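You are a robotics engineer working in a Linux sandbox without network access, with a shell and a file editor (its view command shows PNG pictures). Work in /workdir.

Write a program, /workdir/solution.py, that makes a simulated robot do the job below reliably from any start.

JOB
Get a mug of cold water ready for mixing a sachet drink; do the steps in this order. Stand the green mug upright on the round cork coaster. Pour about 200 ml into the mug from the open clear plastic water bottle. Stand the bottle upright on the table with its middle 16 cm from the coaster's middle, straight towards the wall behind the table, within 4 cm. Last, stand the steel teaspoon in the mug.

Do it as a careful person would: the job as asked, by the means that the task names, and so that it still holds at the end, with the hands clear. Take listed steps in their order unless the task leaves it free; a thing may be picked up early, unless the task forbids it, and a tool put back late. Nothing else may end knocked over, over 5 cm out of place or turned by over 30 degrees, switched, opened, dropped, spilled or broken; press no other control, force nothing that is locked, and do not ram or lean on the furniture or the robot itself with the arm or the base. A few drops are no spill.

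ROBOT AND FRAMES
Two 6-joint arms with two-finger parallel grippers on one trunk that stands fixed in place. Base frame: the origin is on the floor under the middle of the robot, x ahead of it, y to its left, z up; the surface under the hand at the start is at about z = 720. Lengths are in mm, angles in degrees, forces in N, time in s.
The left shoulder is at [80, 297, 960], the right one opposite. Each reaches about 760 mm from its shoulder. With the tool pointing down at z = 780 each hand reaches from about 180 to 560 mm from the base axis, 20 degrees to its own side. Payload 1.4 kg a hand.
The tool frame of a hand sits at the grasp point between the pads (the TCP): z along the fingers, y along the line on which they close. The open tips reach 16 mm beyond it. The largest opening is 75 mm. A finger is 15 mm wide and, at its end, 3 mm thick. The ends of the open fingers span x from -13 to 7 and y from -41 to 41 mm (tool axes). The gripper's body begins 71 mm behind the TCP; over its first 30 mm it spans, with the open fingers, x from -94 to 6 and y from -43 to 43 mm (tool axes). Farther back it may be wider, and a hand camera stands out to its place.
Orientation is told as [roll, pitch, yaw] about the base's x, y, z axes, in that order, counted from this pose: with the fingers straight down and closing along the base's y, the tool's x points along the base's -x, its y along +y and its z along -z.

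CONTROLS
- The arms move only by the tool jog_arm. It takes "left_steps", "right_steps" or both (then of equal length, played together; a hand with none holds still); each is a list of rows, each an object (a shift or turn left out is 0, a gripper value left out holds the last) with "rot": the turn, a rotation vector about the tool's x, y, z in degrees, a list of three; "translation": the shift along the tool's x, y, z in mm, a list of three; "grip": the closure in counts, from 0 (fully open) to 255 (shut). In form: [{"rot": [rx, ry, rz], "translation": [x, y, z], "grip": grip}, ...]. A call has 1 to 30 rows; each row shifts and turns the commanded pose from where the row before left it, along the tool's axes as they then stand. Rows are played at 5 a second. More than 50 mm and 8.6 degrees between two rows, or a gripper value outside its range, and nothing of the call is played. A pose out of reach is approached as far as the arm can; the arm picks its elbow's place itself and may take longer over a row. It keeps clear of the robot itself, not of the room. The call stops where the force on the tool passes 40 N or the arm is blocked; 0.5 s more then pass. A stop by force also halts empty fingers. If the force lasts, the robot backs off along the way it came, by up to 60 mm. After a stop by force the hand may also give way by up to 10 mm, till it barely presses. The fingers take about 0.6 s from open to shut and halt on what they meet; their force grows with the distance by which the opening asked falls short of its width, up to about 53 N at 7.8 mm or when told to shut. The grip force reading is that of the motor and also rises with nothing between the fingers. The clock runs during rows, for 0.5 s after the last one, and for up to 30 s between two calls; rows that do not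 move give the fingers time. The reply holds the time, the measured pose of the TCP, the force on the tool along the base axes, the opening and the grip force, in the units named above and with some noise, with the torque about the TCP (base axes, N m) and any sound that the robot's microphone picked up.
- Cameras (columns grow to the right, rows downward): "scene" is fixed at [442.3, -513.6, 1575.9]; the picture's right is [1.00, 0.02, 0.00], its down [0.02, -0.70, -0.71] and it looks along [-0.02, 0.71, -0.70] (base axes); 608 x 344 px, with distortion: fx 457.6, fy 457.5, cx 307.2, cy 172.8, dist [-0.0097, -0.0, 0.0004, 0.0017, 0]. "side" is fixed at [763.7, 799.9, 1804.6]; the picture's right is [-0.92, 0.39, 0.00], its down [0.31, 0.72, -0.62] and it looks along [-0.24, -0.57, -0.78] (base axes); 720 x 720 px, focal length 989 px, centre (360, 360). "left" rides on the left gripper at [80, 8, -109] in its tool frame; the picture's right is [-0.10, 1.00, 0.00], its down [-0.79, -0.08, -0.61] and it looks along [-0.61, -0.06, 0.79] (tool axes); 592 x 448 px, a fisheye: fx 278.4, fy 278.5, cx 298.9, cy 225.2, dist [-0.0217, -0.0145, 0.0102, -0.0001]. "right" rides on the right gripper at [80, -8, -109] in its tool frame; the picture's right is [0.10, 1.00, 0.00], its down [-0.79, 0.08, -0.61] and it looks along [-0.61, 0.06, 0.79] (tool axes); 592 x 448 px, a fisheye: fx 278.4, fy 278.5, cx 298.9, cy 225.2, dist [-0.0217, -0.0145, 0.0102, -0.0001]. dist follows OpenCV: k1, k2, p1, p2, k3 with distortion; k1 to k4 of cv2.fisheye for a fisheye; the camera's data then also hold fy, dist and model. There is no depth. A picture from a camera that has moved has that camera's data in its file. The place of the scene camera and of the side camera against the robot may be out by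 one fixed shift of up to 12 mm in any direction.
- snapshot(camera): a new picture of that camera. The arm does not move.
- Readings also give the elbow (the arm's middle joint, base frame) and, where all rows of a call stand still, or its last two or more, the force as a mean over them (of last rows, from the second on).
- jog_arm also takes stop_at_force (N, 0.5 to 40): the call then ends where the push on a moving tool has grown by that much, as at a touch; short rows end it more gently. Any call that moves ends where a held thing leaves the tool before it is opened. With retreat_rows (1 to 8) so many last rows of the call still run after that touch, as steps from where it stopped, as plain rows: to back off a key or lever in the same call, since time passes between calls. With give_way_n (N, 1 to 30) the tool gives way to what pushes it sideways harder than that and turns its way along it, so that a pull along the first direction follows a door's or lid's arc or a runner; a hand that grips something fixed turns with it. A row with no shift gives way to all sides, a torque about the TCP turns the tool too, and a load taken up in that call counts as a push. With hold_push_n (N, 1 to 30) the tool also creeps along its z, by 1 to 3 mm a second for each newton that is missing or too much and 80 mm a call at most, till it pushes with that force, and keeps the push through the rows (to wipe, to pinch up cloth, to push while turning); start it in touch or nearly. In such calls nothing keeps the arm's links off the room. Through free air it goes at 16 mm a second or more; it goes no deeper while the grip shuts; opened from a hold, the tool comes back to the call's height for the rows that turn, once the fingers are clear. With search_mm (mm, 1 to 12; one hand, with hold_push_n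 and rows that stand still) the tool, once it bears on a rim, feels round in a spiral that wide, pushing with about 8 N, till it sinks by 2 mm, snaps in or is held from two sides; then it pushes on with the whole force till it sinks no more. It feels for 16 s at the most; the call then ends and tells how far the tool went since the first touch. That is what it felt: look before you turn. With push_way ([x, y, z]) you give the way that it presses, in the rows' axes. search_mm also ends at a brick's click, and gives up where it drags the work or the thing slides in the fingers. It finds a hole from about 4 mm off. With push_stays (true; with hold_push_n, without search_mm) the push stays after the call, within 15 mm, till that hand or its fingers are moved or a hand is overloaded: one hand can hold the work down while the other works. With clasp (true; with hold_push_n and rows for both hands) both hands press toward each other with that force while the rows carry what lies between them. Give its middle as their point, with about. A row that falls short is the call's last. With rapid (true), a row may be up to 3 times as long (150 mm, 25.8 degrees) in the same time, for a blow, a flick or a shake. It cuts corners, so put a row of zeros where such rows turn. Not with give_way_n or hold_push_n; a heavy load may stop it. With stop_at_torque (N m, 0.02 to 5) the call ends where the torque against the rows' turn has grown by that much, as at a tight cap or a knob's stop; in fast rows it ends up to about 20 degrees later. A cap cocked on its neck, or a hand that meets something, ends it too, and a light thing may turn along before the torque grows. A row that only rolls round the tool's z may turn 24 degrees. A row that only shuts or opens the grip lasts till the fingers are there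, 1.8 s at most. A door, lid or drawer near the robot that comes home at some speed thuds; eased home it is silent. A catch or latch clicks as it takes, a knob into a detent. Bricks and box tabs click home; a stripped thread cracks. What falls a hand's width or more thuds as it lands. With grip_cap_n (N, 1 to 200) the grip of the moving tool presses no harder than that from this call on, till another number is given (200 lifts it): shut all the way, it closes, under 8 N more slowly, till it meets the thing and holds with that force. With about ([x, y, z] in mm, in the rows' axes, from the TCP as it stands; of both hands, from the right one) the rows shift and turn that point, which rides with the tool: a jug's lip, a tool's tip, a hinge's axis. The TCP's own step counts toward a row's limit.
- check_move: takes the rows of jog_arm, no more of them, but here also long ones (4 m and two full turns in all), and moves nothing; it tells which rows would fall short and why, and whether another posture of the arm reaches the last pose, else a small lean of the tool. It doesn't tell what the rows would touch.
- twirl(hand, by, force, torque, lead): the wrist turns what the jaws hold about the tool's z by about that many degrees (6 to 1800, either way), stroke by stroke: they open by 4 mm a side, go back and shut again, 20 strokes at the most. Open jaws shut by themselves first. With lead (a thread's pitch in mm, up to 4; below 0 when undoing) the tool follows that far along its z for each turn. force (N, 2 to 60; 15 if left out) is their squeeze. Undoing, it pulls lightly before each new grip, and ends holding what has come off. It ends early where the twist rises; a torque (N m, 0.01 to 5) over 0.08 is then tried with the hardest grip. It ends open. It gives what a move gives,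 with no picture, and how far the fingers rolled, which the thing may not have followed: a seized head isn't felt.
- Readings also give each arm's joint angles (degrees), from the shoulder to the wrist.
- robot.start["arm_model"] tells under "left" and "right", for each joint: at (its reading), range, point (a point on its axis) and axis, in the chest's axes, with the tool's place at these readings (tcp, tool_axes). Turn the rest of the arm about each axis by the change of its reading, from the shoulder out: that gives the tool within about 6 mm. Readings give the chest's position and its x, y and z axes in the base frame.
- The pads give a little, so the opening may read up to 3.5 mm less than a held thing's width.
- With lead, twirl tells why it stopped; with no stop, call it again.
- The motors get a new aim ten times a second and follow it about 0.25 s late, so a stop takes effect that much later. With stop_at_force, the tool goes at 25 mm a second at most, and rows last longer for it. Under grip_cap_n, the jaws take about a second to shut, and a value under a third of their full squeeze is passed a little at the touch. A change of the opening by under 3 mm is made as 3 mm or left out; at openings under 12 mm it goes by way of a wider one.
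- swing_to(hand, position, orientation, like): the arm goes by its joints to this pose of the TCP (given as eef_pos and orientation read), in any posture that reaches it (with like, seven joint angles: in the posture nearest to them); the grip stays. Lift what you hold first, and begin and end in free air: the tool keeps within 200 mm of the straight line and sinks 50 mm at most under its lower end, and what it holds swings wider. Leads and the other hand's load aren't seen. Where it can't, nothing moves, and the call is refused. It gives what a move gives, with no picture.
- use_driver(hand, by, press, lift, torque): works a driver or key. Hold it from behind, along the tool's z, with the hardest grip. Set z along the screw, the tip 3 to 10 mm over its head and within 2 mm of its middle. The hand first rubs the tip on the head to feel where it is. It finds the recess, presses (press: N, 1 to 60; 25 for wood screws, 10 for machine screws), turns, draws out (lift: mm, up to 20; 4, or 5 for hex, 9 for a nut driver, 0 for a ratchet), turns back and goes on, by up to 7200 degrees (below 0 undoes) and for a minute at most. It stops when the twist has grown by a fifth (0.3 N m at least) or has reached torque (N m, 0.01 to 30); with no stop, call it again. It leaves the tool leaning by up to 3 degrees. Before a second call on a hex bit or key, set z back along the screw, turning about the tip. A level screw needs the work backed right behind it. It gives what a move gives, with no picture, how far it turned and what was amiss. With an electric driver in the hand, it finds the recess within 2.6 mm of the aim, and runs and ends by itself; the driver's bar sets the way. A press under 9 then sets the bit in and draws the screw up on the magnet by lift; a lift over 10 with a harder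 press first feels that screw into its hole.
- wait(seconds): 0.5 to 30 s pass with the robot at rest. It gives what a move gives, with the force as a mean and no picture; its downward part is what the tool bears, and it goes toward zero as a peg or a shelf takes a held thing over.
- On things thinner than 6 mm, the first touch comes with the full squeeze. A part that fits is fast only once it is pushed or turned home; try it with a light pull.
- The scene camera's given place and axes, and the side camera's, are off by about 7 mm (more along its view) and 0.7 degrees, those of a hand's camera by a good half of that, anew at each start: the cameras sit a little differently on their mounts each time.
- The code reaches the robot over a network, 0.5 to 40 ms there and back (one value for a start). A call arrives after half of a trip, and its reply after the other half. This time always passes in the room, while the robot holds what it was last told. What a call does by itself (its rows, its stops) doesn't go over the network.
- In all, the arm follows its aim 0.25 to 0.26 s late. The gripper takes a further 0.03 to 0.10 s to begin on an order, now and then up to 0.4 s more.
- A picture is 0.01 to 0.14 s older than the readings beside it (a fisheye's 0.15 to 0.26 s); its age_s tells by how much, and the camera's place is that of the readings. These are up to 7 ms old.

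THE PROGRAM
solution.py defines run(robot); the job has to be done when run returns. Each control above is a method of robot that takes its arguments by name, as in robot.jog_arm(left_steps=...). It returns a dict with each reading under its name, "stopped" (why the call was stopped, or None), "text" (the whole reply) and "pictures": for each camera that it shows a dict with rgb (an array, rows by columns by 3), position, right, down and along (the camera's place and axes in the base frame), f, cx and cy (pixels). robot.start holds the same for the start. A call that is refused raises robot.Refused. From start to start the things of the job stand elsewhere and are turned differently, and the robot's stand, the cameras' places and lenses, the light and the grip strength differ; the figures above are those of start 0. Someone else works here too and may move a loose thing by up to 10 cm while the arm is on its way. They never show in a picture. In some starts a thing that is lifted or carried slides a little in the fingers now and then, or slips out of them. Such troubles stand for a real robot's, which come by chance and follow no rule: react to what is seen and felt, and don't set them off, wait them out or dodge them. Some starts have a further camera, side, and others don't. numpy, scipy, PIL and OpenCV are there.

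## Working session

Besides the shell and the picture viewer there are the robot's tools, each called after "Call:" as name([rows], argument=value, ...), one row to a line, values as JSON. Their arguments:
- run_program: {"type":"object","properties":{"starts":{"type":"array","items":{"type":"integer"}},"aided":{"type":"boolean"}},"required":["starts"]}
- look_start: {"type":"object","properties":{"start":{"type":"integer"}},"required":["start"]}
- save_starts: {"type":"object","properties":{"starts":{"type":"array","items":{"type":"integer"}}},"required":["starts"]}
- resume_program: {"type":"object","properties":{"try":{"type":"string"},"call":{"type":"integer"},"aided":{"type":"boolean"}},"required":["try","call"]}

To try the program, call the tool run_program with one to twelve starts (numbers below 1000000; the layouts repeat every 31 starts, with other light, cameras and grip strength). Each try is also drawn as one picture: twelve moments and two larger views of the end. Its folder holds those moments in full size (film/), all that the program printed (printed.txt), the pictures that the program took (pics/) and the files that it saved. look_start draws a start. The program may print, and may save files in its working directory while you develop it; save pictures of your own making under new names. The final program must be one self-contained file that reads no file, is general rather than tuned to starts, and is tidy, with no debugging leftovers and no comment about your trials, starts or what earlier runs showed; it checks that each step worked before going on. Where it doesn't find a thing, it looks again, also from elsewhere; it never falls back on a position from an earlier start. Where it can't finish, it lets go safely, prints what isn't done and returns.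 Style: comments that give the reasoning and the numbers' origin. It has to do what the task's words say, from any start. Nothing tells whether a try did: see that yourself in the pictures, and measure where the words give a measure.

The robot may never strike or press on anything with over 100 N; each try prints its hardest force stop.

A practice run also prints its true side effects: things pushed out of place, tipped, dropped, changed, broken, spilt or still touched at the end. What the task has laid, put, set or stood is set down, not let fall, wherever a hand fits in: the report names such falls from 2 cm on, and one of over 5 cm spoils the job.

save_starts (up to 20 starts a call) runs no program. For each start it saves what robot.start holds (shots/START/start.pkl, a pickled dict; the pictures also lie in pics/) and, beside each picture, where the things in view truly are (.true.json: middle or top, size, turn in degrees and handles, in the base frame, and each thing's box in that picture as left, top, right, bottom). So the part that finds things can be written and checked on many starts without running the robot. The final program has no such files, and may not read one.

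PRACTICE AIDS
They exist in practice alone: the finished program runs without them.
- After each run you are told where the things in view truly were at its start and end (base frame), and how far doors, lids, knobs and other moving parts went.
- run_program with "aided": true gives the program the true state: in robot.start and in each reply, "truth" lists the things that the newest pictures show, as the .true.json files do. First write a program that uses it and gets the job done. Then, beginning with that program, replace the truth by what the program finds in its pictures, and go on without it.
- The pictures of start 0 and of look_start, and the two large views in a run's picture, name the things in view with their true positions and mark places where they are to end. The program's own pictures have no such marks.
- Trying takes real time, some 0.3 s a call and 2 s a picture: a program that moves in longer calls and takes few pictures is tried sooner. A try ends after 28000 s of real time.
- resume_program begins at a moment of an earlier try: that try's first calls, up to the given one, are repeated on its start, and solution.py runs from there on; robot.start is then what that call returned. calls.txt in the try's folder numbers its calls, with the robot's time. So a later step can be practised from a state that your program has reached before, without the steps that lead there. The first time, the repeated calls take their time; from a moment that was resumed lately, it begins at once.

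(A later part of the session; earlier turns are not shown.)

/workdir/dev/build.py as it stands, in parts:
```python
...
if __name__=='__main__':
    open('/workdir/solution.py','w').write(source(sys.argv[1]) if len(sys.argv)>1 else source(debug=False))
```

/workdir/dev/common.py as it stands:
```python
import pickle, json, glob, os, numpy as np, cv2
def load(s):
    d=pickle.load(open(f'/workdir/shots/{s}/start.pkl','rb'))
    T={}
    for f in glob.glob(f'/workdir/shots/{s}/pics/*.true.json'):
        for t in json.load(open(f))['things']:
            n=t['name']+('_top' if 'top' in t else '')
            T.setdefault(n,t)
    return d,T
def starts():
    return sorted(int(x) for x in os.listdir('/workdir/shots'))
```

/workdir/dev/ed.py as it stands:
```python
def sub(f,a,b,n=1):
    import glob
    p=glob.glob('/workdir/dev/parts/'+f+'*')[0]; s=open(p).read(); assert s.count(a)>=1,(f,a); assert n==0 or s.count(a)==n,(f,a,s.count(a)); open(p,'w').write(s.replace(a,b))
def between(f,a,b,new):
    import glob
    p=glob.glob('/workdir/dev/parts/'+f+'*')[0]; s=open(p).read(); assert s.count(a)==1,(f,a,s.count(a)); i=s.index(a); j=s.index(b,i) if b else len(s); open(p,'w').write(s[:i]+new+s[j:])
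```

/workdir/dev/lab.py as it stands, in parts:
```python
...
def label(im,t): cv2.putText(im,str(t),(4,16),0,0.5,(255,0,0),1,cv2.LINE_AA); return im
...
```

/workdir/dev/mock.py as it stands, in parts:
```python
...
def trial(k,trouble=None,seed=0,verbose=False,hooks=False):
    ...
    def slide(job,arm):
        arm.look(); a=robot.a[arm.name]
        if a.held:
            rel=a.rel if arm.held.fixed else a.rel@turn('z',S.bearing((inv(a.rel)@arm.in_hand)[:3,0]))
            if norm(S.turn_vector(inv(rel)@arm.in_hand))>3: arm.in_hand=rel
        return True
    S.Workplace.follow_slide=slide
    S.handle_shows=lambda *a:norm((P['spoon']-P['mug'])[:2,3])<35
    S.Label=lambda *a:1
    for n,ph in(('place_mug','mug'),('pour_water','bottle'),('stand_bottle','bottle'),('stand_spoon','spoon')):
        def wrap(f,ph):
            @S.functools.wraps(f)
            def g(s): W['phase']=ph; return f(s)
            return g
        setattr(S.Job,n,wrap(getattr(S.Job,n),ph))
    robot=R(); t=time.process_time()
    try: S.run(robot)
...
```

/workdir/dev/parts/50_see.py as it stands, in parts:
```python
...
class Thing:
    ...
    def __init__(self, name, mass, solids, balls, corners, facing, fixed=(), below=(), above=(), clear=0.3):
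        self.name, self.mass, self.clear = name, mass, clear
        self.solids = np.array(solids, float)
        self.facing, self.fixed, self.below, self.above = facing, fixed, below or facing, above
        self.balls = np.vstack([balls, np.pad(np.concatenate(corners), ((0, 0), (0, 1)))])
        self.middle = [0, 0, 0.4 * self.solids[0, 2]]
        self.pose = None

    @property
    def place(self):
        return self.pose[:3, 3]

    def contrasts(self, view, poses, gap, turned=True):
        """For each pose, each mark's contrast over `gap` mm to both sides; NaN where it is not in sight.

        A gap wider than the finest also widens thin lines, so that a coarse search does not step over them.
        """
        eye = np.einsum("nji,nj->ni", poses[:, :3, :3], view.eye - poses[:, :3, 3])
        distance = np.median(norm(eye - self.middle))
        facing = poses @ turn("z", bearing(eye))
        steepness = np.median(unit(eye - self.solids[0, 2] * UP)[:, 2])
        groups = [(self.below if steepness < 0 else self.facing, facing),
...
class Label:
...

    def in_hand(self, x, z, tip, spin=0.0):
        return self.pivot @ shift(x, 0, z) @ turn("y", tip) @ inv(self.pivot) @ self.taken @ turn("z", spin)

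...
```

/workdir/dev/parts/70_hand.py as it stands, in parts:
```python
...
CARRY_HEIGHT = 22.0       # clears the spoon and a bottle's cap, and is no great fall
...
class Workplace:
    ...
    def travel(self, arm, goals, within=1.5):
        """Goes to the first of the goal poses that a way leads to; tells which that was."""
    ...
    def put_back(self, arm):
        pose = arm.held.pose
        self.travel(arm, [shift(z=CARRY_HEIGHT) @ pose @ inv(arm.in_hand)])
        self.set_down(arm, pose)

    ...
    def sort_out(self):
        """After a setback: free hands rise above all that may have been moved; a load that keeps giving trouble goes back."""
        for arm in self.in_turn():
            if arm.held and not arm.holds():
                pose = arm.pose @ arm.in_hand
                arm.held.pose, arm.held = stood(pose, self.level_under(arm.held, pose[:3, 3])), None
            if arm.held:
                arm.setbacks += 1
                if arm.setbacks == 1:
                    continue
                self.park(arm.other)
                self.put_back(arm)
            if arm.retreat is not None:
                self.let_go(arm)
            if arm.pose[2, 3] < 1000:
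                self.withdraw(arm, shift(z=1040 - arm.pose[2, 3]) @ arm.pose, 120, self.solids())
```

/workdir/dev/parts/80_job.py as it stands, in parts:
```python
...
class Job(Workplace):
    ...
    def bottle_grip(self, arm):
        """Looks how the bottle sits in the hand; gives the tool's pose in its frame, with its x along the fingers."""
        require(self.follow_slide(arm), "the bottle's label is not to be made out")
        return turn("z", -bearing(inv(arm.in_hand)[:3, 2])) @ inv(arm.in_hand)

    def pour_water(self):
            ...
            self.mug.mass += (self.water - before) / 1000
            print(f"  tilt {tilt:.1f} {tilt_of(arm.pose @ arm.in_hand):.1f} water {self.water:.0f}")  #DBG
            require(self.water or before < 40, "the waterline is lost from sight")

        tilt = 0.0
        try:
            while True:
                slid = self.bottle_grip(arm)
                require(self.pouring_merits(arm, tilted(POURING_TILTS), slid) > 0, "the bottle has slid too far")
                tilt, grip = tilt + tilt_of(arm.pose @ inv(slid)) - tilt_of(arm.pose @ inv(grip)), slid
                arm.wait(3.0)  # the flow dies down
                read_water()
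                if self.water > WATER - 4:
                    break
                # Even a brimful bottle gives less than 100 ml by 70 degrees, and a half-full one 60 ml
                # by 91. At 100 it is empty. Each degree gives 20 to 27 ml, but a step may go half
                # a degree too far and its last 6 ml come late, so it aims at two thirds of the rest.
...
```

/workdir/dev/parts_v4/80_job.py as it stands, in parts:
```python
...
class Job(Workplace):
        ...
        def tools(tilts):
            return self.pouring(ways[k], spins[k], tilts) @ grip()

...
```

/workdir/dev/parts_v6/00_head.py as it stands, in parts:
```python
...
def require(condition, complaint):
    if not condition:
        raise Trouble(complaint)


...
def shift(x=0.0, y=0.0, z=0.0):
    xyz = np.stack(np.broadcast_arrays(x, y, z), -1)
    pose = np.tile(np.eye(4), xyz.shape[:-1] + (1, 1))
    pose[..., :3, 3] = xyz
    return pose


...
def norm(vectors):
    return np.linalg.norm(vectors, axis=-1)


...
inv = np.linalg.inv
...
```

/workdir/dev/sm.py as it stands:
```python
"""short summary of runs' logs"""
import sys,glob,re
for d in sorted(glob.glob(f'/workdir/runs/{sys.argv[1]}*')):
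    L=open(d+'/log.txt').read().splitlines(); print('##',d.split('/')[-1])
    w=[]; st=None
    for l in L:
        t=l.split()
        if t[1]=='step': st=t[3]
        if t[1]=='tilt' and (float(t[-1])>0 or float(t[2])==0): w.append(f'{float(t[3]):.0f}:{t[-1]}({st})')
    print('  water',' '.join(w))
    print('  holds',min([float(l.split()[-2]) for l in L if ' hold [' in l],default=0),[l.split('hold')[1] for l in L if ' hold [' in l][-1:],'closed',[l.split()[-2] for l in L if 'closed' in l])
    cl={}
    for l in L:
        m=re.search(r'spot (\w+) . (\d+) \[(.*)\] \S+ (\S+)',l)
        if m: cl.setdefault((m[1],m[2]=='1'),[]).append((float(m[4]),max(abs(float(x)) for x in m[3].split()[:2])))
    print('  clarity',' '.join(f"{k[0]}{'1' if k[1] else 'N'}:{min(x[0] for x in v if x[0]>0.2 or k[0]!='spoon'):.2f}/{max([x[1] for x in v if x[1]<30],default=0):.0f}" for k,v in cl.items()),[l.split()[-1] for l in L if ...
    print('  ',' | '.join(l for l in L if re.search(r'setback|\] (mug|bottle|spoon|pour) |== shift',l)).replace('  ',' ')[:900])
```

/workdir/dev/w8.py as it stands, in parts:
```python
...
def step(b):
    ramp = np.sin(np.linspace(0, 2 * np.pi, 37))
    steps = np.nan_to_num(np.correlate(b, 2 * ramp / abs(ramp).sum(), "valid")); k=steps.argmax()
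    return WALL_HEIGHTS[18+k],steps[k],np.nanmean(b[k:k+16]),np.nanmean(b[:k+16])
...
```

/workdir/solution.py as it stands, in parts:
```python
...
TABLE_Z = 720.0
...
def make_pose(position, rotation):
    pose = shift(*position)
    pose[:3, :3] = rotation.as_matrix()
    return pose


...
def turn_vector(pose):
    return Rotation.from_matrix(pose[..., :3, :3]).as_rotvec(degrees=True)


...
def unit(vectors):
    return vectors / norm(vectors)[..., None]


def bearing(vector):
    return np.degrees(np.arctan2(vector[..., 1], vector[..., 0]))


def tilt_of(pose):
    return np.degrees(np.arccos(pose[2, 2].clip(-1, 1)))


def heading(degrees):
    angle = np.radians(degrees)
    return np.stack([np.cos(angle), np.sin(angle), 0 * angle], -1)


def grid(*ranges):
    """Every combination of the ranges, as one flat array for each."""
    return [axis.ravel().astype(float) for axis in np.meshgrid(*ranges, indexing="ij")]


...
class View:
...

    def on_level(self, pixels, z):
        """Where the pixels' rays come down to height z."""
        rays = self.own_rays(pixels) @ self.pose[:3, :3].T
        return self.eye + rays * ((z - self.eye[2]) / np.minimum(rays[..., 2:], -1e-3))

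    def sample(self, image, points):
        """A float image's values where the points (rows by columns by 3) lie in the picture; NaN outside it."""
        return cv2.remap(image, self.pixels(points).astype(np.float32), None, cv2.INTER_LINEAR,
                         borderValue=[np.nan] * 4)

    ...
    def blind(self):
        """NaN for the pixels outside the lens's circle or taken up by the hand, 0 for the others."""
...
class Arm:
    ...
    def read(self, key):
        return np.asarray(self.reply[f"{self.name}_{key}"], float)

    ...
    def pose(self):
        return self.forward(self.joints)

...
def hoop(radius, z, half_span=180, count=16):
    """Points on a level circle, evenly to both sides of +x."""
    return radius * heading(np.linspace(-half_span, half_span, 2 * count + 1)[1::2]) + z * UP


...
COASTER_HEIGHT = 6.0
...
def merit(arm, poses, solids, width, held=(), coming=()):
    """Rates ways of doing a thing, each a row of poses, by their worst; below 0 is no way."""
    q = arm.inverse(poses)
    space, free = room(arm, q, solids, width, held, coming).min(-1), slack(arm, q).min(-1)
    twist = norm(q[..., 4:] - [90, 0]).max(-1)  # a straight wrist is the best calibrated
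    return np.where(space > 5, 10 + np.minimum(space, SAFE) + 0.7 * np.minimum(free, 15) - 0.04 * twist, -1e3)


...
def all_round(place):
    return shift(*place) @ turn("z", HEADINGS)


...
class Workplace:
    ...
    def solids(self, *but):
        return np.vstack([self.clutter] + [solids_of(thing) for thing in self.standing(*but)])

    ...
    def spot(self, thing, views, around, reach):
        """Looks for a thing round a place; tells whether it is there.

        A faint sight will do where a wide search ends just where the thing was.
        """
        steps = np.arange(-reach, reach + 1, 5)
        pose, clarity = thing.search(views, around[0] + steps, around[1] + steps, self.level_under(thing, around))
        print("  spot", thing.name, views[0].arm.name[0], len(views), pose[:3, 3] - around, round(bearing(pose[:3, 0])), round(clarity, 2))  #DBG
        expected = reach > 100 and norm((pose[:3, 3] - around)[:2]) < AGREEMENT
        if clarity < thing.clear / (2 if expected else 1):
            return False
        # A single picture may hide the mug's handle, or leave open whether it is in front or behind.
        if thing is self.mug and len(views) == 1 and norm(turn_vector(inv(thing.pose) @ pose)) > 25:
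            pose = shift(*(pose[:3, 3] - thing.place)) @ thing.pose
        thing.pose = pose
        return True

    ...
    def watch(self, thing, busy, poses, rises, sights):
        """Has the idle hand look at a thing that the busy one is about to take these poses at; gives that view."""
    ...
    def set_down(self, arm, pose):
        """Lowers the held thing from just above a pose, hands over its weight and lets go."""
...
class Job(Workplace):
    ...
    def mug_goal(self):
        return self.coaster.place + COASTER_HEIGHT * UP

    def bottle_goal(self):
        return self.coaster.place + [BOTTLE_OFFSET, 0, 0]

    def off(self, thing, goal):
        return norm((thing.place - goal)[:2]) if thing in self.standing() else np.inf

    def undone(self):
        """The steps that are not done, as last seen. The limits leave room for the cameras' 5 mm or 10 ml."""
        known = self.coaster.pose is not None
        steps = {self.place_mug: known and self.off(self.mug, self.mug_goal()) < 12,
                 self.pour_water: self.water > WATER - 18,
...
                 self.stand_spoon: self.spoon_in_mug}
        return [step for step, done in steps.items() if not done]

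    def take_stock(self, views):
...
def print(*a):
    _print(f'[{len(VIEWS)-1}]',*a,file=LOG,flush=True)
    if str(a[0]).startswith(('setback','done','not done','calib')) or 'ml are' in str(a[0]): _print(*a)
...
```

```bash
cd /workdir/dev; python sm.py 028 | cut -c1-900; sed -n '/== pour_water/,$p' /workdir/runs/028_start60/log.txt | grep -v "step\|spot mug . 1\|spot coaster" | head -120
```

```text
## 028_start56
  water 83:15(0.057) 85:48(0.083) 88:115(0.129) 91:173(0.117) 91:194(0.129) 90:190(0.134) 91:192(0.135) 91:210(0.144) 1:196(0.118)
  holds 0.82 [' [ 2.8 -1.5 -2.8 -7.1] 0.82 57.8'] closed ['6.8', '60.0', '7.2']
  clarity coasterN:0.36/2 mugN:0.59/5 bottleN:0.55/7 spoonN:0.27/1 mug1:0.51/6 coaster1:0.46/2 bottle1:0.31/4 spoon1:0.88/4 ['0.066']
   [21] mug left 63 1 [-5. 49. 77. 29. 88. -4.] [ 0.1 0.4 -0.9] | [30] bottle left 42 2 [ 27. 35. 141. -60. 66. -11.] [ 0.6 -0.7 -0.4] | [35] pour -105.0 45.0 27 | [75] spoon left 35 1 [-27. 48. 94. 38. 90. 21.] [-0. 0. -1.]
## 028_start57
  water 0:0(-0.0) 85:69(0.063) 88:114(0.081) 90:158(0.087) 91:189(0.115) 91:200(0.092) 0:192(0.081)
  holds 0.93 [' [ 0.1 -0.  -0.  -0.2] 0.93 56.1'] closed ['6.9', '57.0', '7.2']
  clarity coasterN:0.39/2 mugN:0.58/4 bottleN:0.43/8 spoonN:0.81/1 mug1:0.54/4 coaster1:0.43/0 bottle1:0.31/8 spoon1:0.93/1 ['0.088']
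   [21] mug left 60 1 [ 13. 52. 77. 15. 102. 16.] [-0.3 -0.5 -0.8] | [30] bottle right 49 4 [ 18. 39. 131. -50. 52. -19.] [ 0.5 0.8 -0.4] | [37] pour 120.0 -45.0 34 | [73] spoon left 25 1 [ 6. 60. 73. 53. 84. -43.] [-0.  0.1 -1. ]
## 028_start58
  water 83:40(0.046) 86:89(0.062) 88:150(0.077) 90:194(0.073) 90:192(0.078) 90:194(0.086) 90:208(0.094) 0:200(0.084)
  holds 0.82 [' [ 4.5 -1.1  2.2  4.7] 0.88 56.5'] closed ['6.5', '59.2', '7.3']
  clarity coasterN:0.24/6 mugN:0.46/5 bottleN:0.55/3 spoonN:0.26/1 mug1:0.50/6 coaster1:0.43/2 bottle1:0.49/2 spoon1:0.86/1 ['0.002', '0.192']
   [21] mug left 62 1 [ 32. 39. 97. 21. 82. -19.] [ 0.4 0.2 -0.9] | [30] bottle right 40 3 [ 23. 26. 155. -51. 37. -34.] [ 0.1 0.9 -0.4] | [36] pour 150.0 -30.0 28 | [74] spoon left 32 1 [ 12. 36. 122. 23. 90. -35.] [-0. 0. -1.]
## 028_start60
  water 0:0(0.0) 82:15(0.06) 84:60(0.056) 87:123(0.054) 89:169(0.081) 89:189(0.1) 90:198(0.112) 0:194(0.076)
  holds 0.57 [' [ 9.9  6.2 -7.8 -0.3] 0.91 56.7'] closed ['6.8', '57.7', '57.0', '6.5']
  clarity coasterN:0.28/4 mugN:0.56/15 bottleN:0.51/4 spoonN:0.74/16 mug1:0.51/7 coaster1:0.45/5 bottle1:0.43/3 spoon1:0.42/7 ['0.128']
   [21] mug right 56 1 [18. 67. 52. 12. 98. 7.] [ 0.4 -0.6 -0.6] | [30] bottle right 49 4 [ 11. 35. 137. -52. 52. -19.] [ 0.6 0.7 -0.4] | [37] pour 105.0 -30.0 33 | [39] setback: the bottle has slid too far | [43] pour 105.0 -30.0 33 | [47] setback: the bottle has slid too far | [70] bottle right 46 3 [ 11. 35. 136. -52. 52. -19.] [ 0.6 0.7 -0.4] | [76] pour 0.0 45.0 35 | [112] spoon left 32 1 [ 8. 52. 86. 37. 62. -80.] [ 0.5 -0. -0.9] | [114] setback: the spoon is not where it was | [120] spoon left 32 1 [ 5. 45. 101. 32. 62. -84.] [ 0.5 0. -0.9]
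[30] == pour_water 222 51
[30] bottle right 49 4 [ 11.  35. 137. -52.  52. -19.] [ 0.6  0.7 -0.4]
[31]   spot bottle r 1 [ 3.   0.5 -2.5] 0 0.5
[32]   spot bottle r 1 [-0.5  0.5  0.5] 0 0.5
[33]   spot bottle r 1 [-1.  -1.  -0.5] 0 0.44
[34]   spot bottle r 1 [-0.5  0.   0. ] 0 0.48
[35]   spot bottle r 1 [ 0. -2. -1.] 0 0.55
[35]   at grasp [ 0.4  1.1 -0.4] [-0.2  0.3 -0.6]
[35]   closed 57.7 12.2
[35]   in grip [0.4 0.3 0.4]
[37]   hold [34.6  9.6  1.6 -6.9] 0.81 57.4
[37] pour 105.0 -30.0 33
[37] watch 135 [-181.8  181.8  401.4] 99
[39]   hold [ 32.8  15.8 -16.2  -5.3] 0.57 56.4
[39] setback: the bottle has slid too far
[39] == sort_out 284 61
[39] == look_round 284 61
[42]   spot mug l 3 [1.4 1.  0. ] 1 0.6
[42]   spot spoon l 3 [0.5 0.5 0. ] -89 0.74
[42] == pour_water 303 63
[43]   hold [36.2 11.7 -2.  -4.7] 0.83 56.4
[43] pour 105.0 -30.0 33
[43] watch 135 [-181.8  181.8  401.4] 98
[45]   hold [43.2 13.4 -4.3 -5. ] 0.8 56.4
[46]   tilt 2.3 2.5 water 0
[47]   hold [ 45.8  23.3 -15.4  -4.8] 0.8 57.0
[47] setback: the bottle has slid too far
[47] == sort_out 334 67
[48]   hold [ 45.8  30.7 -18.   -4.9] 0.78 56.4
[48]   down [ 1.4  2.7 -1.5] [ 1.4 -0.1  0.3]
[48]   down [ 2.7  4.5 -0.4] [-4.2 -0.9  0.4]
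[48] == look_round 360 70
[70]   spot mug l 22 [0.  1.5 0. ] 1 0.56
[70]   spot bottle l 22 [0.5 3.  3.5] 0 0.55
[70]   spot spoon l 22 [0. 0. 0.] -89 0.77
[70] == pour_water 449 77
[70] bottle right 46 3 [ 11.  35. 136. -52.  52. -19.] [ 0.6  0.7 -0.4]
[71]   spot bottle r 1 [ 2.5  2.  -2. ] 0 0.5
[72]   spot bottle r 1 [-0.5 -1.5  0. ] 0 0.43
[73]   spot bottle r 1 [ 0.  -0.5  0.5] 0 0.45
[74]   spot bottle r 1 [-1.  -0.5 -1. ] 0 0.52
[74]   at grasp [-0.3  1.2 -0.2] [-1.  -0.7 -1. ]
[74]   closed 57.0 12.0
[74]   in grip [ 1.2 -0.7 -0.5]
[76]   hold [ 0.  0. -0.  0.] 0.99 56.7
[76] pour 0.0 45.0 35
[76] watch 120 [-86.8 150.3 301.8] 100
[78]   hold [ 3.5  1.3  0.  -0.5] 0.96 56.7
[79]   tilt 0.0 0.5 water 0
[80]   hold [ 7.   3.5 -2.  -0.4] 0.92 56.7
[81]   tilt 43.6 43.6 water 0
[82]   hold [ 7.   3.5 -2.3 -0.4] 0.92 56.7
[83]   tilt 69.8 69.9 water 0
[84]   hold [ 7.   3.5 -2.3 -0.4] 0.92 56.7
[85]   tilt 72.3 72.3 water 0
[86]   hold [ 7.   3.6 -2.5 -0.4] 0.92 56.7
[87]   tilt 74.6 74.2 water 0
[88]   hold [ 6.9  3.6 -2.9 -0.4] 0.92 56.7
[89]   tilt 76.8 76.7 water 0
[90]   hold [ 6.8  3.7 -3.1 -0.3] 0.93 56.7
[91]   tilt 79.2 79.0 water 0
[92]   hold [ 6.8  3.7 -3.1 -0.4] 0.93 56.7
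[93]   tilt 81.7 81.7 water 15
[94]   hold [ 6.9  3.7 -3.1 -0.4] 0.93 56.7
[95]   tilt 84.2 84.5 water 60
[96]   hold [ 6.8  3.8 -3.2 -0.4] 0.93 56.7
[97]   tilt 86.6 86.9 water 123
[98]   hold [ 6.8  3.8 -3.2 -0.4] 0.94 56.7
[99]   tilt 88.6 88.8 water 169
[100]   hold [ 6.8  3.8 -3.3 -0.4] 0.94 56.7
[101]   tilt 89.3 89.3 water 189
[102]   hold [ 6.8  3.8 -3.2 -0.4] 0.94 56.7
[103]   tilt 89.6 90.0 water 198
[104]   tilt 0.0 0.3 water 194
[104] 194 ml are in the mug
[104] == stand_bottle 626 103
[105]   hold [ 9.9  6.1 -7.5 -0.4] 0.91 56.7
[106]   hold [ 9.9  6.2 -7.8 -0.3] 0.91 56.7
[106]   down [ 0.6  1.  -6.1] [-6.1 -2.  -2.1]
[106]   down [ 1.5  0.5 -5.3] [3.9 0.8 3.2]
[106] == look_round 654 105
[112]   spot mug l 6 [-2.   2.5  5. ] 1 0.61
[112]   spot bottle l 6 [-4.  -1.5  0. ] 0 0.51
[112]   spot spoon l 6 [-0.  0.  0.] -89 0.8
[112] == stand_spoon 690 107
[112] spoon left 32 1 [  8.  52.  86.  37.  62. -80.] [ 0.5 -0.  -0.9]
[113]   spot spoon l 1 [2.  3.9 0. ] -90 0.84
[114]   spot spoon l 1 [-32.1 130.    0. ] 78 0.42
[114] setback: the spoon is not where it was
[114] == sort_out 703 108
[114] == look_round 709 108
[120]   spot mug r 6 [0. 0. 0.] 1 0.62
[120]   spot bottle r 6 [0.5 0.  0. ] 0 0.53
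[120]   spot spoon r 6 [ -9.2 -15.8   0. ] 20 0.14
[120]   spot spoon r 6 [-47.   24.4   0. ] -89 0.83
[120] == stand_spoon 744 110
[120] spoon left 32 1 [  5.  45. 101.  32.  62. -84.] [ 0.5  0.  -0.9]
[121]   spot spoon l 1 [2.1 7.4 0. ] -89 0.77
[122]   spot spoon l 1 [ 0.5 -5.   0. ] -89 0.67
[122]   at grasp [0.  1.3 4.7] [-2.  -0.7  5.7]
[122]   closed 6.5 56.5
[122]   in grip [-0.8  0.3 -4.3]
[122] watch -105 [ -95.2 -355.2  403.5] 67
[123]   dipped [0.4 0.2 1. ]
[123] == look_round 798 112
[129]   spot mug r 6 [0.9 0.9 0. ] 2 0.57
[129]   spot bottle r 6 [0. 0. 0.] 0 0.53
[129]   spot spoon r 6 [0. 0. 0.] -94 0.18
[129]   handle 0.128
[129] done: the mug is 6 mm off the coaster's middle, the bottle 3 mm off its place
[129] end 115
```

View /workdir/runs/028_start60/film.png

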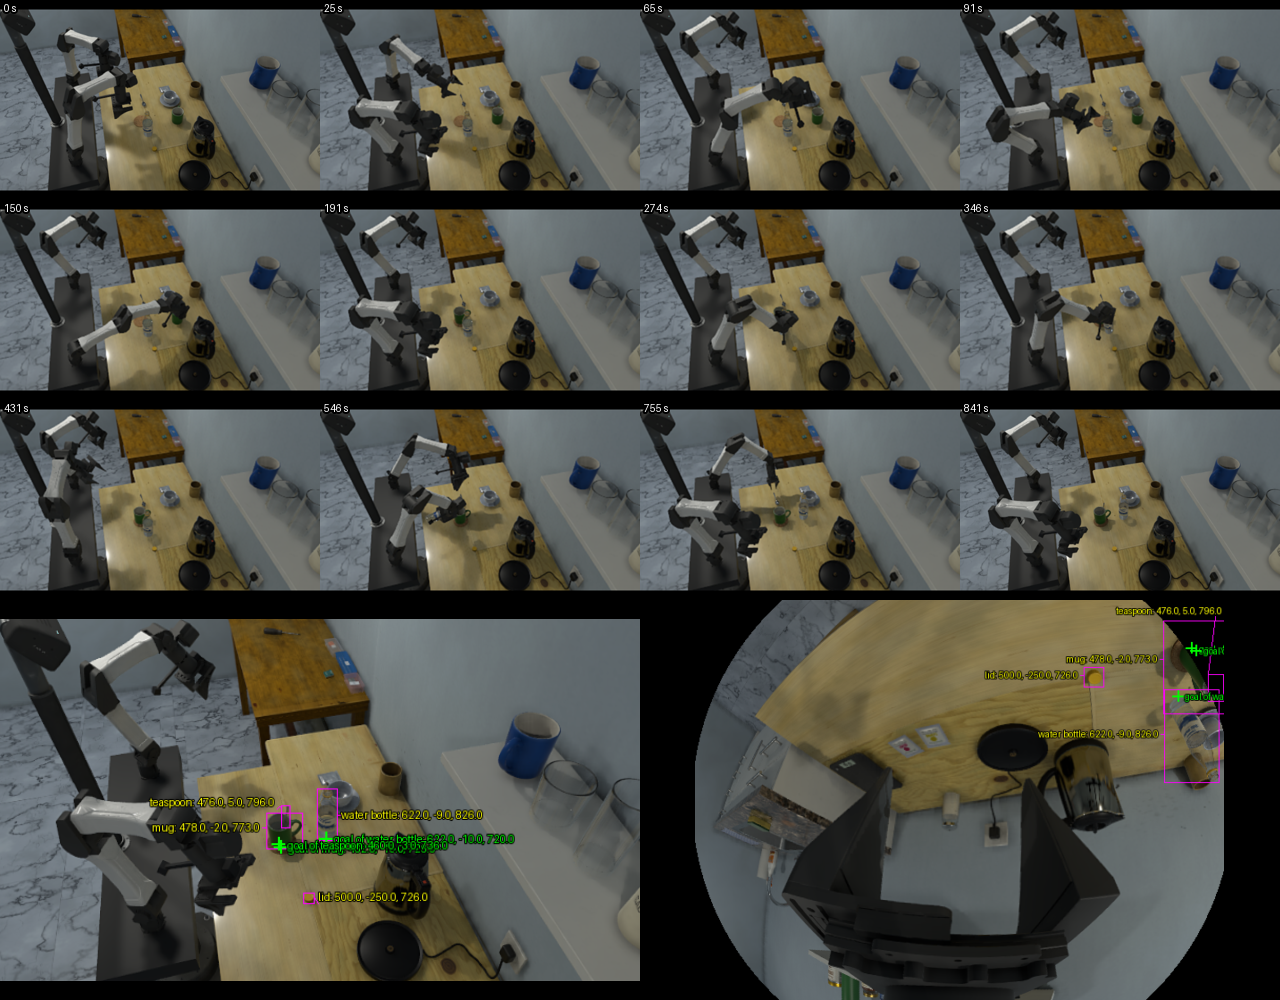

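```bash
cd /workdir/dev; python - <<'E'
from ed import *
sub('50','''    def in_hand(self, x, z, tip, spin=0.0):''','''    @property
    def loose(self):
        """Whether the bottle has slid about as far as it is carried above the table, or towards the pads' ends."""
        return norm(self.slide[:2]) > 18

    def in_hand(self, x, z, tip, spin=0.0):''')
sub('80','''"the bottle's label is not to be made out")
''','''"the bottle's label is not to be made out")
        require(not arm.label.loose, "the bottle has slid too far")
''')
sub('80','''slid) > 0, "the bottle has slid too far")''','''slid) > 0, "no room to pour as the bottle now sits")''')
sub('70','if arm.setbacks == 1:','if arm.setbacks == 1 and not (arm.label and arm.label.loose):')
sub('70','''        self.travel(arm, [shift(z=CARRY_HEIGHT) @ pose @ inv(arm.in_hand)])
''','''        if norm((arm.pose @ arm.in_hand - pose)[:3, 3]) > 1.5 * CARRY_HEIGHT:
            self.travel(arm, [shift(z=CARRY_HEIGHT) @ pose @ inv(arm.in_hand)])
''')
E
sed -i 's/S.Label=lambda \*a:1/S.Label=lambda *a:types.SimpleNamespace(loose=False)/' mock.py
python crop.py 2>/dev/null | head -1; cat crop.py | head -20
```

```text
# crop.py RUN thing idx : zoomed crops around a thing (model marks on second copy)
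from lab import *
from v10 import TH,draw
from v8 import truepose
def crop(v,n,i,half=70,size=300,marks=True,p=None):
    p=v.extra['things'][n] if p is None else p; c=v.pixels(p[:3,3]+TH[n].middle); s=size/(2*half)
    M=np.array([[-s,0,size/2+s*c[0]],[0,-s,size/2+s*c[1]]]); im=cv2.warpAffine(v.rgb,M,(size,size),flags=cv2.INTER_CUBIC); im=np.uint8((im*(200/np.percentile(v.rgb,97))).clip(0,255))
    if marks: draw(im,v,TH[n],p,(255,0,0),M)
    return label(im,f'{i} {v.arm.name[0]} {norm(v.eye-p[:3,3]):.0f} {TH[n].clarity([v],p):.2f}')
if __name__=='__main__':
    D,arms,V=rec(sys.argv[1]); n=sys.argv[2]
    mont([crop(V[i],n,i,marks=len(sys.argv)<5) for i in eval(sys.argv[3])],6)
```

```bash
cd /workdir/dev; cat build.py; python build.py; wc /workdir/solution.py; awk 'length>120{print FILENAME": "FNR": "length": "$0}' /workdir/solution.py; python - <<'E'
import ast,re,collections
src=open('/workdir/solution.py').read(); t=ast.parse(src)
names=collections.Counter(re.findall(r'[A-Za-z_]\w*',re.sub(r'#.*','',src)))
defs=[n.name for n in ast.walk(t) if isinstance(n,(ast.FunctionDef,ast.ClassDef))]+[x.id for n in ast.walk(t) for x in ast.walk(n) if isinstance(x,ast.Name) and isinstance(x.ctx,ast.Store)]+[x.attr for x in ast.walk(t) if isinstance(x,ast.Attribute) and isinstance(x.ctx,ast.Store)]+[a.arg for a in ast.walk(t) if isinstance(a,ast.arg)]
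print(sorted({d for d in defs if names[d]<2}))
for f in ast.walk(t):
    if isinstance(f,ast.FunctionDef):
        st={x.id for x in ast.walk(f) if isinstance(x,ast.Name) and isinstance(x.ctx,ast.Store)}|{a.arg for a in f.args.args}; ld={x.id for x in ast.walk(f) if isinstance(x,ast.Name) and isinstance(x.ctx,ast.Load)}
        if st-ld-{'_','self'}: print(f.name,st-ld)
E
grep -n "print(" /workdir/solution.py
```

```text
import glob,sys
def source(extra=None,debug=True):
    s=''.join(open(f).read() for f in sorted(glob.glob('/workdir/dev/parts/*.py')))
    if not debug: s=''.join(l for l in s.splitlines(True) if not l.rstrip().endswith('#DBG'))
    if extra: s+='\n'+open(extra).read()
    return s.rstrip('\n')+'\n'
if __name__=='__main__':
    open('/workdir/solution.py','w').write(source(sys.argv[1]) if len(sys.argv)>1 else source(debug=False))
 1637 10987 85306 /workdir/solution.py
/workdir/solution.py: 402: 126:         way, spin = np.array([step[:3, 3], turn_vector(step)]) / max(1, norm(step[:3, 3]) / 49, norm(turn_vector(step)) / 8.4)
/workdir/solution.py: 523: 124:         return (x[:6], shift(*x[6:9]) @ given_mounts[k] @ make_pose((0, 0, 0), Rotation.from_rotvec(x[9:12], degrees=True)),
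/workdir/solution.py: 770: 129:         middle, left, right = (view.sample(view.logs + view.blind[..., None], points + gap * unit(across)) for gap in (0, -6, 6))
/workdir/solution.py: 852: 128:     points = np.stack(np.meshgrid(np.arange(180, 890, step), np.arange(-600, 600, step), [TABLE_Z], indexing="ij"), -1)[:, :, 0]
/workdir/solution.py: 854: 122:     depth = step * ndimage.distance_transform_edt((patches > 0) & ~np.isin(patches, patches[0]))  # the first row is floor
/workdir/solution.py: 1282: 126:         """After a setback: free hands rise above all that may have been moved; a load that keeps giving trouble goes back."""
/workdir/solution.py: 1430: 125:         self.watch(self.coaster, arm, pose @ inv(arm.in_hand) @ [arm.retreat, np.eye(4)], (30, 40, 50), hoop(50, 6, count=4))
/workdir/solution.py: 1432: 123:         swing = np.interp(180 - tilt_of(arm.in_hand), [25, 38, 50, 62], [3, 7, 14, 23]) * heading(bearing(arm.pose[:3, 2]))
/workdir/solution.py: 1471: 121:                 picks, puts = (all_round(place)[:, None] @ stations for place in (self.bottle.place, self.bottle_goal()))
/workdir/solution.py: 1517: 124:                 require(self.pouring_merits(arm, tilted(POURING_TILTS), slid) > 0, "no room to pour as the bottle now sits")
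/workdir/solution.py: 1566: 130:         scores = merit(arm, shift(z=np.array([15.0, 60.0])) @ tools[..., None, :, :], self.solids(self.spoon), SPOON_JAWS.opening)
['on_level', 'run']
559:    print(f"calibrated on {count} matches, {left_over:.2f} px left over")
1536:        print(f"{self.water:.0f} ml are in the mug")
1630:            print(f"done: the mug is {job.off(job.mug, job.mug_goal()):.0f} mm off the coaster's middle, "
1634:            print(f"setback: {trouble}")
1637:    print("not done:", ", ".join(step.__name__.replace("_", " ") for step in job.undone()) or "the last check")
```

```bash
cd /workdir/dev; grep -ln "on_level" *.py | head; python - <<'E'
from ed import *
between('20','    def on_level(self','    def sample','')
sub('30','''        way, spin = np.array([step[:3, 3], turn_vector(step)]) / max(1, norm(step[:3, 3]) / 49, norm(turn_vector(step)) / 8.4)
''','''        parts = np.array([step[:3, 3], turn_vector(step)])
        way, spin = parts / max(1, *norm(parts) / [49, 8.4])
''')
sub('40','''        return (x[:6], shift(*x[6:9]) @ given_mounts[k] @ make_pose((0, 0, 0), Rotation.from_rotvec(x[9:12], degrees=True)),
''','''        twist = make_pose((0, 0, 0), Rotation.from_rotvec(x[9:12], degrees=True))
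        return (x[:6], shift(*x[6:9]) @ given_mounts[k] @ twist,
''')
sub('50','''        middle, left, right = (view.sample(view.logs + view.blind[..., None], points + gap * unit(across)) for gap in (0, -6, 6))
''','''        middle, left, right = (view.sample(view.logs + view.blind[..., None], points + gap * unit(across))
                               for gap in (0, -6, 6))
''')
sub('50','''    points = np.stack(np.meshgrid(np.arange(180, 890, step), np.arange(-600, 600, step), [TABLE_Z], indexing="ij"), -1)[:, :, 0]
''','''    xs, ys = np.arange(180, 890, step), np.arange(-600, 600, step)
    points = np.column_stack(grid(xs, ys, [TABLE_Z])).reshape(len(xs), len(ys), 3)
''')
sub('50','''    depth = step * ndimage.distance_transform_edt((patches > 0) & ~np.isin(patches, patches[0]))  # the first row is floor
''','''    floor = np.isin(patches, patches[0])  # the first row lies before the table's edge
    depth = step * ndimage.distance_transform_edt((patches > 0) & ~floor)
''')
sub('70','''"""After a setback: free hands rise above all that may have been moved; a load that keeps giving trouble goes back."""''',
'''"""After a setback, free hands rise above all that may have been moved.

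        A load goes back where it came from if it sits loosely or keeps giving trouble.
        """''')
sub('70',"may hide the mug's handle","may hide the mug's ear")
sub('80','''        self.watch(self.coaster, arm, pose @ inv(arm.in_hand) @ [arm.retreat, np.eye(4)], (30, 40, 50), hoop(50, 6, count=4))
''','''        coming = pose @ inv(arm.in_hand) @ [arm.retreat, np.eye(4)]
        self.watch(self.coaster, arm, coming, (30, 40, 50), hoop(50, COASTER_HEIGHT, count=4))
''')
sub('80','''        swing = np.interp(180 - tilt_of(arm.in_hand), [25, 38, 50, 62], [3, 7, 14, 23]) * heading(bearing(arm.pose[:3, 2]))
        self.set_down(arm, shift(*(self.mug_goal() - swing - pose[:3, 3])) @ pose)
''','''        swing = np.interp(180 - tilt_of(arm.in_hand), [25, 38, 50, 62], [3, 7, 14, 23])
        place = self.mug_goal() - swing * heading(bearing(arm.pose[:3, 2]))
        self.set_down(arm, shift(*(place - pose[:3, 3])) @ pose)
''')
sub('80','''                picks, puts = (all_round(place)[:, None] @ stations for place in (self.bottle.place, self.bottle_goal()))
''','''                picks = all_round(self.bottle.place)[:, None] @ stations
                puts = all_round(self.bottle_goal())[:, None] @ stations
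''')
sub('80','"no room to pour as the bottle now sits"','"no room to pour after a slide"')
sub('80','''        scores = merit(arm, shift(z=np.array([15.0, 60.0])) @ tools[..., None, :, :], self.solids(self.spoon), SPOON_JAWS.opening)
''','''        above = shift(z=np.array([15.0, 60.0])) @ tools[..., None, :, :]
        scores = merit(arm, above, self.solids(self.spoon), SPOON_JAWS.opening)
''')
between('80','        """The steps that are not done, as last seen.','                 self.pour_water:','''        """The steps that are not done, as last seen. The limits leave room for the cameras' 5 mm or 10 ml.

        Up to 12 mm off the middle, all the mug's foot is on the coaster. Once filled, the mug is
        left alone unless it is clearly further off.
        """
        known = self.coaster.pose is not None
        steps = {self.place_mug: known and self.off(self.mug, self.mug_goal()) < (22 if self.poured else 12),
''')
E
python build.py; awk 'length>120{print FNR": "length}' /workdir/solution.py; sed -n '/^ATTEMPTS/,/^    def ear_cost/p' /workdir/solution.py
```

```text
v17.py
ATTEMPTS = 16  # after so many setbacks the job is given up

# The mug is wider than the jaws open, so they pinch its wall. The more the hand is pitched,
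# the longer the chord that a finger cuts in the mug, so the less deep it goes.
MUG_JAWS = Jaws(48, 200, 1.5, 20, 15)
RIM_GRIPS = [(25, 15, -2), (38, 12, 0), (50, 9, 2), (62, 6, 4)]  # pitch, depth, lead that centres the chord

# The bottle is thin and keeps a dent from about 22 N on; 16 N are four times its weight. It is
# taken as near its weight's middle as the camera under the hand and the palm behind its neck allow.
BOTTLE_JAWS = Jaws(OPENING, 16, 48, 70, 4)
BOTTLE_GRIP = shift(-4, 0, 80) @ pitched(67)
# The hand comes from the side, best from so far that a bottle moved by 10 cm is still clear
# of it. Where there is no room for that, it comes steeply down past the bottle's shoulder.
BOTTLE_APPROACHES = [(shift(-np.array(backs), 0, ups) @ BOTTLE_GRIP, bonus) for backs, ups, bonus in [
    ([0, 38, 75, 115, 155], [0, 0, 0, 15, 40], 6), ([0, 38, 75, 115], [0, 0, 0, 15], 3),
    ([0, 38, 75], [0, 0, 0], 0), ([0, 28, 55], [0, 25, 55], -3)]]
POURING_TILTS = np.array([0, 20, 40, 55, 72, 96, 84.0])  # to plan with; at the last, water flows
# From these angles above the mug, its far wall shows down to the first 60 ml.
WATER_WATCH = (50, 56), np.vstack([hoop(-MUG_BORE, z, 70, count=4) for z in (30, 57)])


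def spoon_grip(along, flip, pitch, lean):
    """The tool in the spoon's frame, its tips on the table beside the handle; flip 180 has the camera over the bowl."""
    low = 16 * np.cos(np.radians(pitch)) + 7.5 * np.sin(np.radians(abs(pitch)))  # the tips' lowest corner
    return shift(along) @ turn("x", lean) @ shift(z=low) @ turn("z", flip) @ pitched(pitch)


# Each grip comes with what it costs: leaning sideways lifts one fingertip off the thin handle.
# With the first kind the fingers clear the mug's rim by 9 mm or more. The second kind only
# has to move the spoon, so it takes the handle where that arches highest.
SPOON_JAWS = Jaws(30, 200, 1, 14, 3, presses=(4, 8, 12))
DIPPING_GRIPS = [(spoon_grip(-84, flip, pitch, lean), 0.8 * abs(lean))
                 for flip, pitch in [(180, -20), (180, -10), (180, 0), (0, 34), (0, 28)] for lean in (0, -8, 8)]
SHIFTING_GRIPS = [(spoon_grip(-52, flip, pitch, lean), 0.8 * abs(lean))
                  for flip in (0, 180) for pitch in (-20, 0, 18, 34) for lean in (0, -12, 12, -24, 24)]


class Job(Workplace):
    """The four steps, and the checks that they hold."""

    def __init__(self, robot):
        super().__init__(robot)
        self.poured = self.dipped = False  # whether water, or the spoon, may have got into the mug
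        self.water, self.spoon_in_mug = 0.0, False  # what is in the mug, as last seen

    def mug_goal(self):
        return self.coaster.place + COASTER_HEIGHT * UP

    def bottle_goal(self):
        return self.coaster.place + [BOTTLE_OFFSET, 0, 0]

    def off(self, thing, goal):
        return norm((thing.place - goal)[:2]) if thing in self.standing() else np.inf

    def undone(self):
        """The steps that are not done, as last seen. The limits leave room for the cameras' 5 mm or 10 ml.

        Up to 12 mm off the middle, all the mug's foot is on the coaster. Once filled, the mug is
        left alone unless it is clearly further off.
        """
        known = self.coaster.pose is not None
        steps = {self.place_mug: known and self.off(self.mug, self.mug_goal()) < (22 if self.poured else 12),
                 self.pour_water: self.water > WATER - 18,
                 self.stand_bottle: known and self.off(self.bottle, self.bottle_goal()) < 32,
                 self.stand_spoon: self.spoon_in_mug}
        return [step for step, done in steps.items() if not done]

    def take_stock(self, views):
        """Finds all the things that are not in a hand; gives the names of those that the views do not show."""
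        missing = [thing for thing in self.things
                   if all(arm.held is not thing for arm in self.arms) and not self.find(thing, views)]
        self.spoon_in_mug = self.dipped and missing == [self.spoon] and handle_shows(views, self.mug)
        if self.spoon_in_mug:
            self.spoon.pose, missing = None, []
        return [thing.name for thing in missing]

    def look_round(self):
        """Brings all that is known of the table up to date, looking from more postures if a thing is missed."""
        if self.overview:
            views = self.tour(SURVEY if self.repeats else TOUR)
        else:
            views = survey(self.arms)
            for arm in self.arms:
                learn_wood(arm, views)
            self.overview = views
        missing = self.take_stock(views)
        if missing and len(views) <= 2 * len(TOUR):
            views = self.tour(SURVEY)
            missing = self.take_stock(views)
        require(not missing, f"not to be seen: the {' and the '.join(missing)}")
        if len(self.clutter):
            # A small patch may be bare table that was hidden behind a thing which has gone since.
            x, y, radius, _ = self.clutter.T
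            bare = wood_share(views, np.dstack([x, y, 0 * x + TABLE_Z]))[0] > 0.7
            self.clutter = self.clutter[~bare | (radius > 40)]
        else:
            self.clutter = find_clutter(self.overview, self.solids())

    def work(self):
        """Does what is still to do, in order, and looks over the table after each step that frees the hands."""
        self.look_round()
        while self.undone():
            step = self.undone()[0]
            step()
            if not any(arm.held for arm in self.arms):
                self.look_round()
            require(step not in self.undone(), f"'{step.__name__.replace('_', ' ')}' has not worked out")
            self.complaints.clear()

    # The mug

    def ear_cost(self, ways):
```

```bash
cd /workdir/dev; export OMP_NUM_THREADS=1 OPENBLAS_NUM_THREADS=1; cp -r parts parts_v7; (for t in "('move','bottle','bottle')" "('slip','bottle')"; do echo == $t; python mock.py "range(0,31,2)" "$t"; done > m1.txt 2>&1 &  for t in "('move','spoon','spoon')" "('slip','mug')"; do echo == $t; python mock.py "range(1,31,2)" "$t"; done > m2.txt 2>&1; wait); cut -c1-220 m1.txt m2.txt
```

```text
== ('move','bottle','bottle')
0 ok  (3, 203, 12, 9) t 407 pics 90 cpu 11 fired {} ['the bottle has been moved']
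2 ok  (5, 198, 6, 9) t 411 pics 90 cpu 10 fired {'mug:bottle': 7} ['the bottle has been moved']
4 ok  (3, 200, 6, 9) t 405 pics 88 cpu 13 fired {} ['the bottle has been moved']
6 ok  (3, 201, 0, 9) t 413 pics 88 cpu 11 fired {} ['the bottle has been moved']
8 ok  (1, 199, 0, 9) t 409 pics 90 cpu 10 fired {} ['the bottle has been moved']
10 ok  (5, 200, 0, 9) t 401 pics 88 cpu 12 fired {'arms': 12} ['the bottle has been moved']
12 ok  (5, 198, 0, 9) t 457 pics 98 cpu 15 fired {} ['the bottle has been moved']
14 ok  (5, 198, 0, 9) t 463 pics 96 cpu 14 fired {} ['the bottle has been moved']
16 ok  (5, 202, 12, 9) t 461 pics 98 cpu 12 fired {} ['the bottle has been moved']
18 ok  (5, 200, 0, 9) t 410 pics 90 cpu 12 fired {} ['the bottle has been moved']
20 ok  (1, 198, 0, 9) t 408 pics 89 cpu 11 fired {} ['the bottle has been moved']
22 ok  (1, 199, 0, 9) t 404 pics 89 cpu 10 fired {} ['the bottle has been moved']
24 ok  (5, 199, 0, 9) t 467 pics 98 cpu 13 fired {} ['the bottle has been moved']
26 ok  (3, 201, 0, 9) t 406 pics 90 cpu 10 fired {} ['the bottle has been moved']
28 ok  (1, 199, 0, 9) t 461 pics 96 cpu 11 fired {} ['the bottle has been moved']
30 ok  (3, 197, 0, 9) t 418 pics 89 cpu 10 fired {'bottle:spoon': 9} ['the bottle has been moved']
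== ('slip','bottle')
0 ok  (3, 203, 12, 9) t 430 pics 96 cpu 13 fired {} ['the right hand has lost its hold']
2 ok  (5, 198, 6, 9) t 426 pics 96 cpu 14 fired {'mug:bottle': 7} ['the right hand has lost its hold']
4 ok  (3, 200, 6, 9) t 430 pics 94 cpu 18 fired {} ['the right hand has lost its hold']
6 ok  (3, 201, 0, 9) t 433 pics 92 cpu 14 fired {} ['the left hand has lost its hold']
8 ok  (1, 199, 0, 9) t 420 pics 92 cpu 13 fired {} ['the right hand has lost its hold']
10 ok  (5, 200, 0, 9) t 421 pics 94 cpu 16 fired {'arms': 12} ['the right hand has lost its hold']
12 ok  (5, 198, 0, 9) t 478 pics 104 cpu 22 fired {} ['the right hand has lost its hold']
14 ok  (5, 198, 0, 9) t 474 pics 102 cpu 21 fired {} ['the right hand has lost its hold']
16 ok  (5, 202, 12, 9) t 481 pics 104 cpu 17 fired {} ['the right hand has lost its hold']
18 ok  (5, 200, 0, 9) t 428 pics 96 cpu 20 fired {} ['the right hand has lost its hold']
20 ok  (1, 198, 0, 9) t 420 pics 94 cpu 16 fired {} ['the right hand has lost its hold']
22 ok  (1, 199, 0, 9) t 414 pics 91 cpu 16 fired {} ['the right hand has lost its hold']
24 ok  (5, 199, 0, 9) t 493 pics 104 cpu 24 fired {} ['the left hand has lost its hold']
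26 ok  (3, 201, 0, 9) t 423 pics 96 cpu 17 fired {} ['the right hand has lost its hold']
28 ok  (1, 199, 0, 9) t 478 pics 102 cpu 17 fired {} ['the right hand has lost its hold']
30 ok  (3, 197, 0, 9) t 430 pics 92 cpu 12 fired {} ['the left hand has lost its hold']
== ('move','spoon','spoon')
1 ok  (1, 201, 0, 9) t 403 pics 90 cpu 10 fired {} ['the spoon has been moved']
3 ok  (5, 202, 0, 9) t 412 pics 92 cpu 10 fired {} ['the spoon has been moved']
5 ok  (3, 198, 0, 9) t 462 pics 96 cpu 11 fired {} ['the spoon has been moved']
7 ok  (1, 203, 0, 9) t 422 pics 88 cpu 10 fired {} ['the spoon has been moved']
9 ok  (1, 199, 0, 9) t 412 pics 87 cpu 8 fired {} ['the spoon has been moved']
11 ok  (3, 202, 0, 9) t 411 pics 92 cpu 10 fired {} ['the spoon has been moved']
13 ok  (5, 199, 12, 9) t 458 pics 94 cpu 11 fired {} ['the spoon has been moved']
15 ok  (3, 196, 0, 9) t 473 pics 94 cpu 11 fired {} ['the spoon has been moved']
17 ok  (3, 198, 0, 9) t 414 pics 88 cpu 11 fired {'bottle:mug': 7} ['the spoon has been moved']
19 ok  (3, 200, 0, 9) t 403 pics 90 cpu 12 fired {} ['the spoon has been moved']
21 ok  (5, 198, 12, 9) t 404 pics 86 cpu 14 fired {} ['the spoon has been moved']
23 ok  (5, 197, 6, 9) t 408 pics 88 cpu 11 fired {'arms': 9} ['the spoon is not where it was']
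25 ok  (1, 196, 0, 9) t 410 pics 89 cpu 9 fired {} ['the spoon has been moved']
27 ok  (1, 197, 0, 9) t 402 pics 87 cpu 9 fired {} ['the spoon has been moved']
29 ok  (5, 201, 0, 9) t 418 pics 92 cpu 11 fired {'arms': 16} ['the spoon has been moved']
== ('slip','mug')
1 ok  (1, 201, 0, 9) t 417 pics 91 cpu 10 fired {} ['the left hand has lost its hold']
3 ok  (5, 202, 0, 9) t 426 pics 93 cpu 10 fired {} ['the left hand has lost its hold']
5 ok  (3, 198, 0, 9) t 473 pics 97 cpu 12 fired {} ['the right hand has lost its hold']
7 ok  (1, 203, 0, 9) t 486 pics 97 cpu 11 fired {} ['the left hand has lost its hold']
9 ok  (1, 199, 0, 9) t 426 pics 88 cpu 9 fired {} ['the left hand has lost its hold']
11 ok  (1, 202, 0, 9) t 438 pics 93 cpu 11 fired {} ['the left hand has lost its hold']
13 ok  (5, 199, 12, 9) t 469 pics 95 cpu 11 fired {} ['the left hand has lost its hold']
15 ok  (1, 196, 0, 9) t 434 pics 87 cpu 14 fired {} ['the left hand has lost its hold']
17 ok  (3, 198, 0, 9) t 419 pics 89 cpu 12 fired {'bottle:mug': 7} ['the right hand has lost its hold']
19 ok  (3, 200, 0, 9) t 416 pics 91 cpu 11 fired {} ['the left hand has lost its hold']
21 ok  (5, 198, 12, 9) t 415 pics 87 cpu 9 fired {} ['the right hand has lost its hold']
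23 ok  (5, 197, 6, 9) t 415 pics 89 cpu 11 fired {'arms': 9} ['the left hand has lost its hold']
25 ok  (1, 196, 0, 9) t 424 pics 90 cpu 10 fired {} ['the left hand has lost its hold']
27 ok  (1, 197, 0, 9) t 415 pics 88 cpu 12 fired {'spoon:bottle': 7} ['the left hand has lost its hold']
29 ok  (5, 201, 0, 9) t 429 pics 93 cpu 18 fired {'arms': 16} ['the right hand has lost its hold']
```

```bash
cd /workdir/dev; python build.py; grep -c DBG /workdir/solution.py; python -c "import ast;ast.parse(open('/workdir/solution.py').read())"; md5sum /workdir/solution.py; tail -22 /workdir/solution.py; ls /workdir/runs | tail -5
```

```text
0
a447c54be883d70acfe02140dc9e1c5a  /workdir/solution.py
                    pose = arm.pose @ arm.in_hand
                    self.set_down(arm, stood(pose, self.level_under(arm.held, pose[:3, 3])))
                if arm.retreat is not None:
                    self.let_go(arm)
                self.park(arm)


def run(robot):
    job = Job(robot)
    for _ in range(ATTEMPTS):
        try:
            if job.overview:
                job.sort_out()
            job.work()
            print(f"done: the mug is {job.off(job.mug, job.mug_goal()):.0f} mm off the coaster's middle, "
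                  f"the bottle {job.off(job.bottle, job.bottle_goal()):.0f} mm off its place")
            return
        except Trouble as trouble:
            print(f"setback: {trouble}")
            job.complaints.append(str(trouble))
    job.give_up()
    print("not done:", ", ".join(step.__name__.replace("_", " ") for step in job.undone()) or "the last check")
027_start54
028_start56
028_start57
028_start58
028_start60
```

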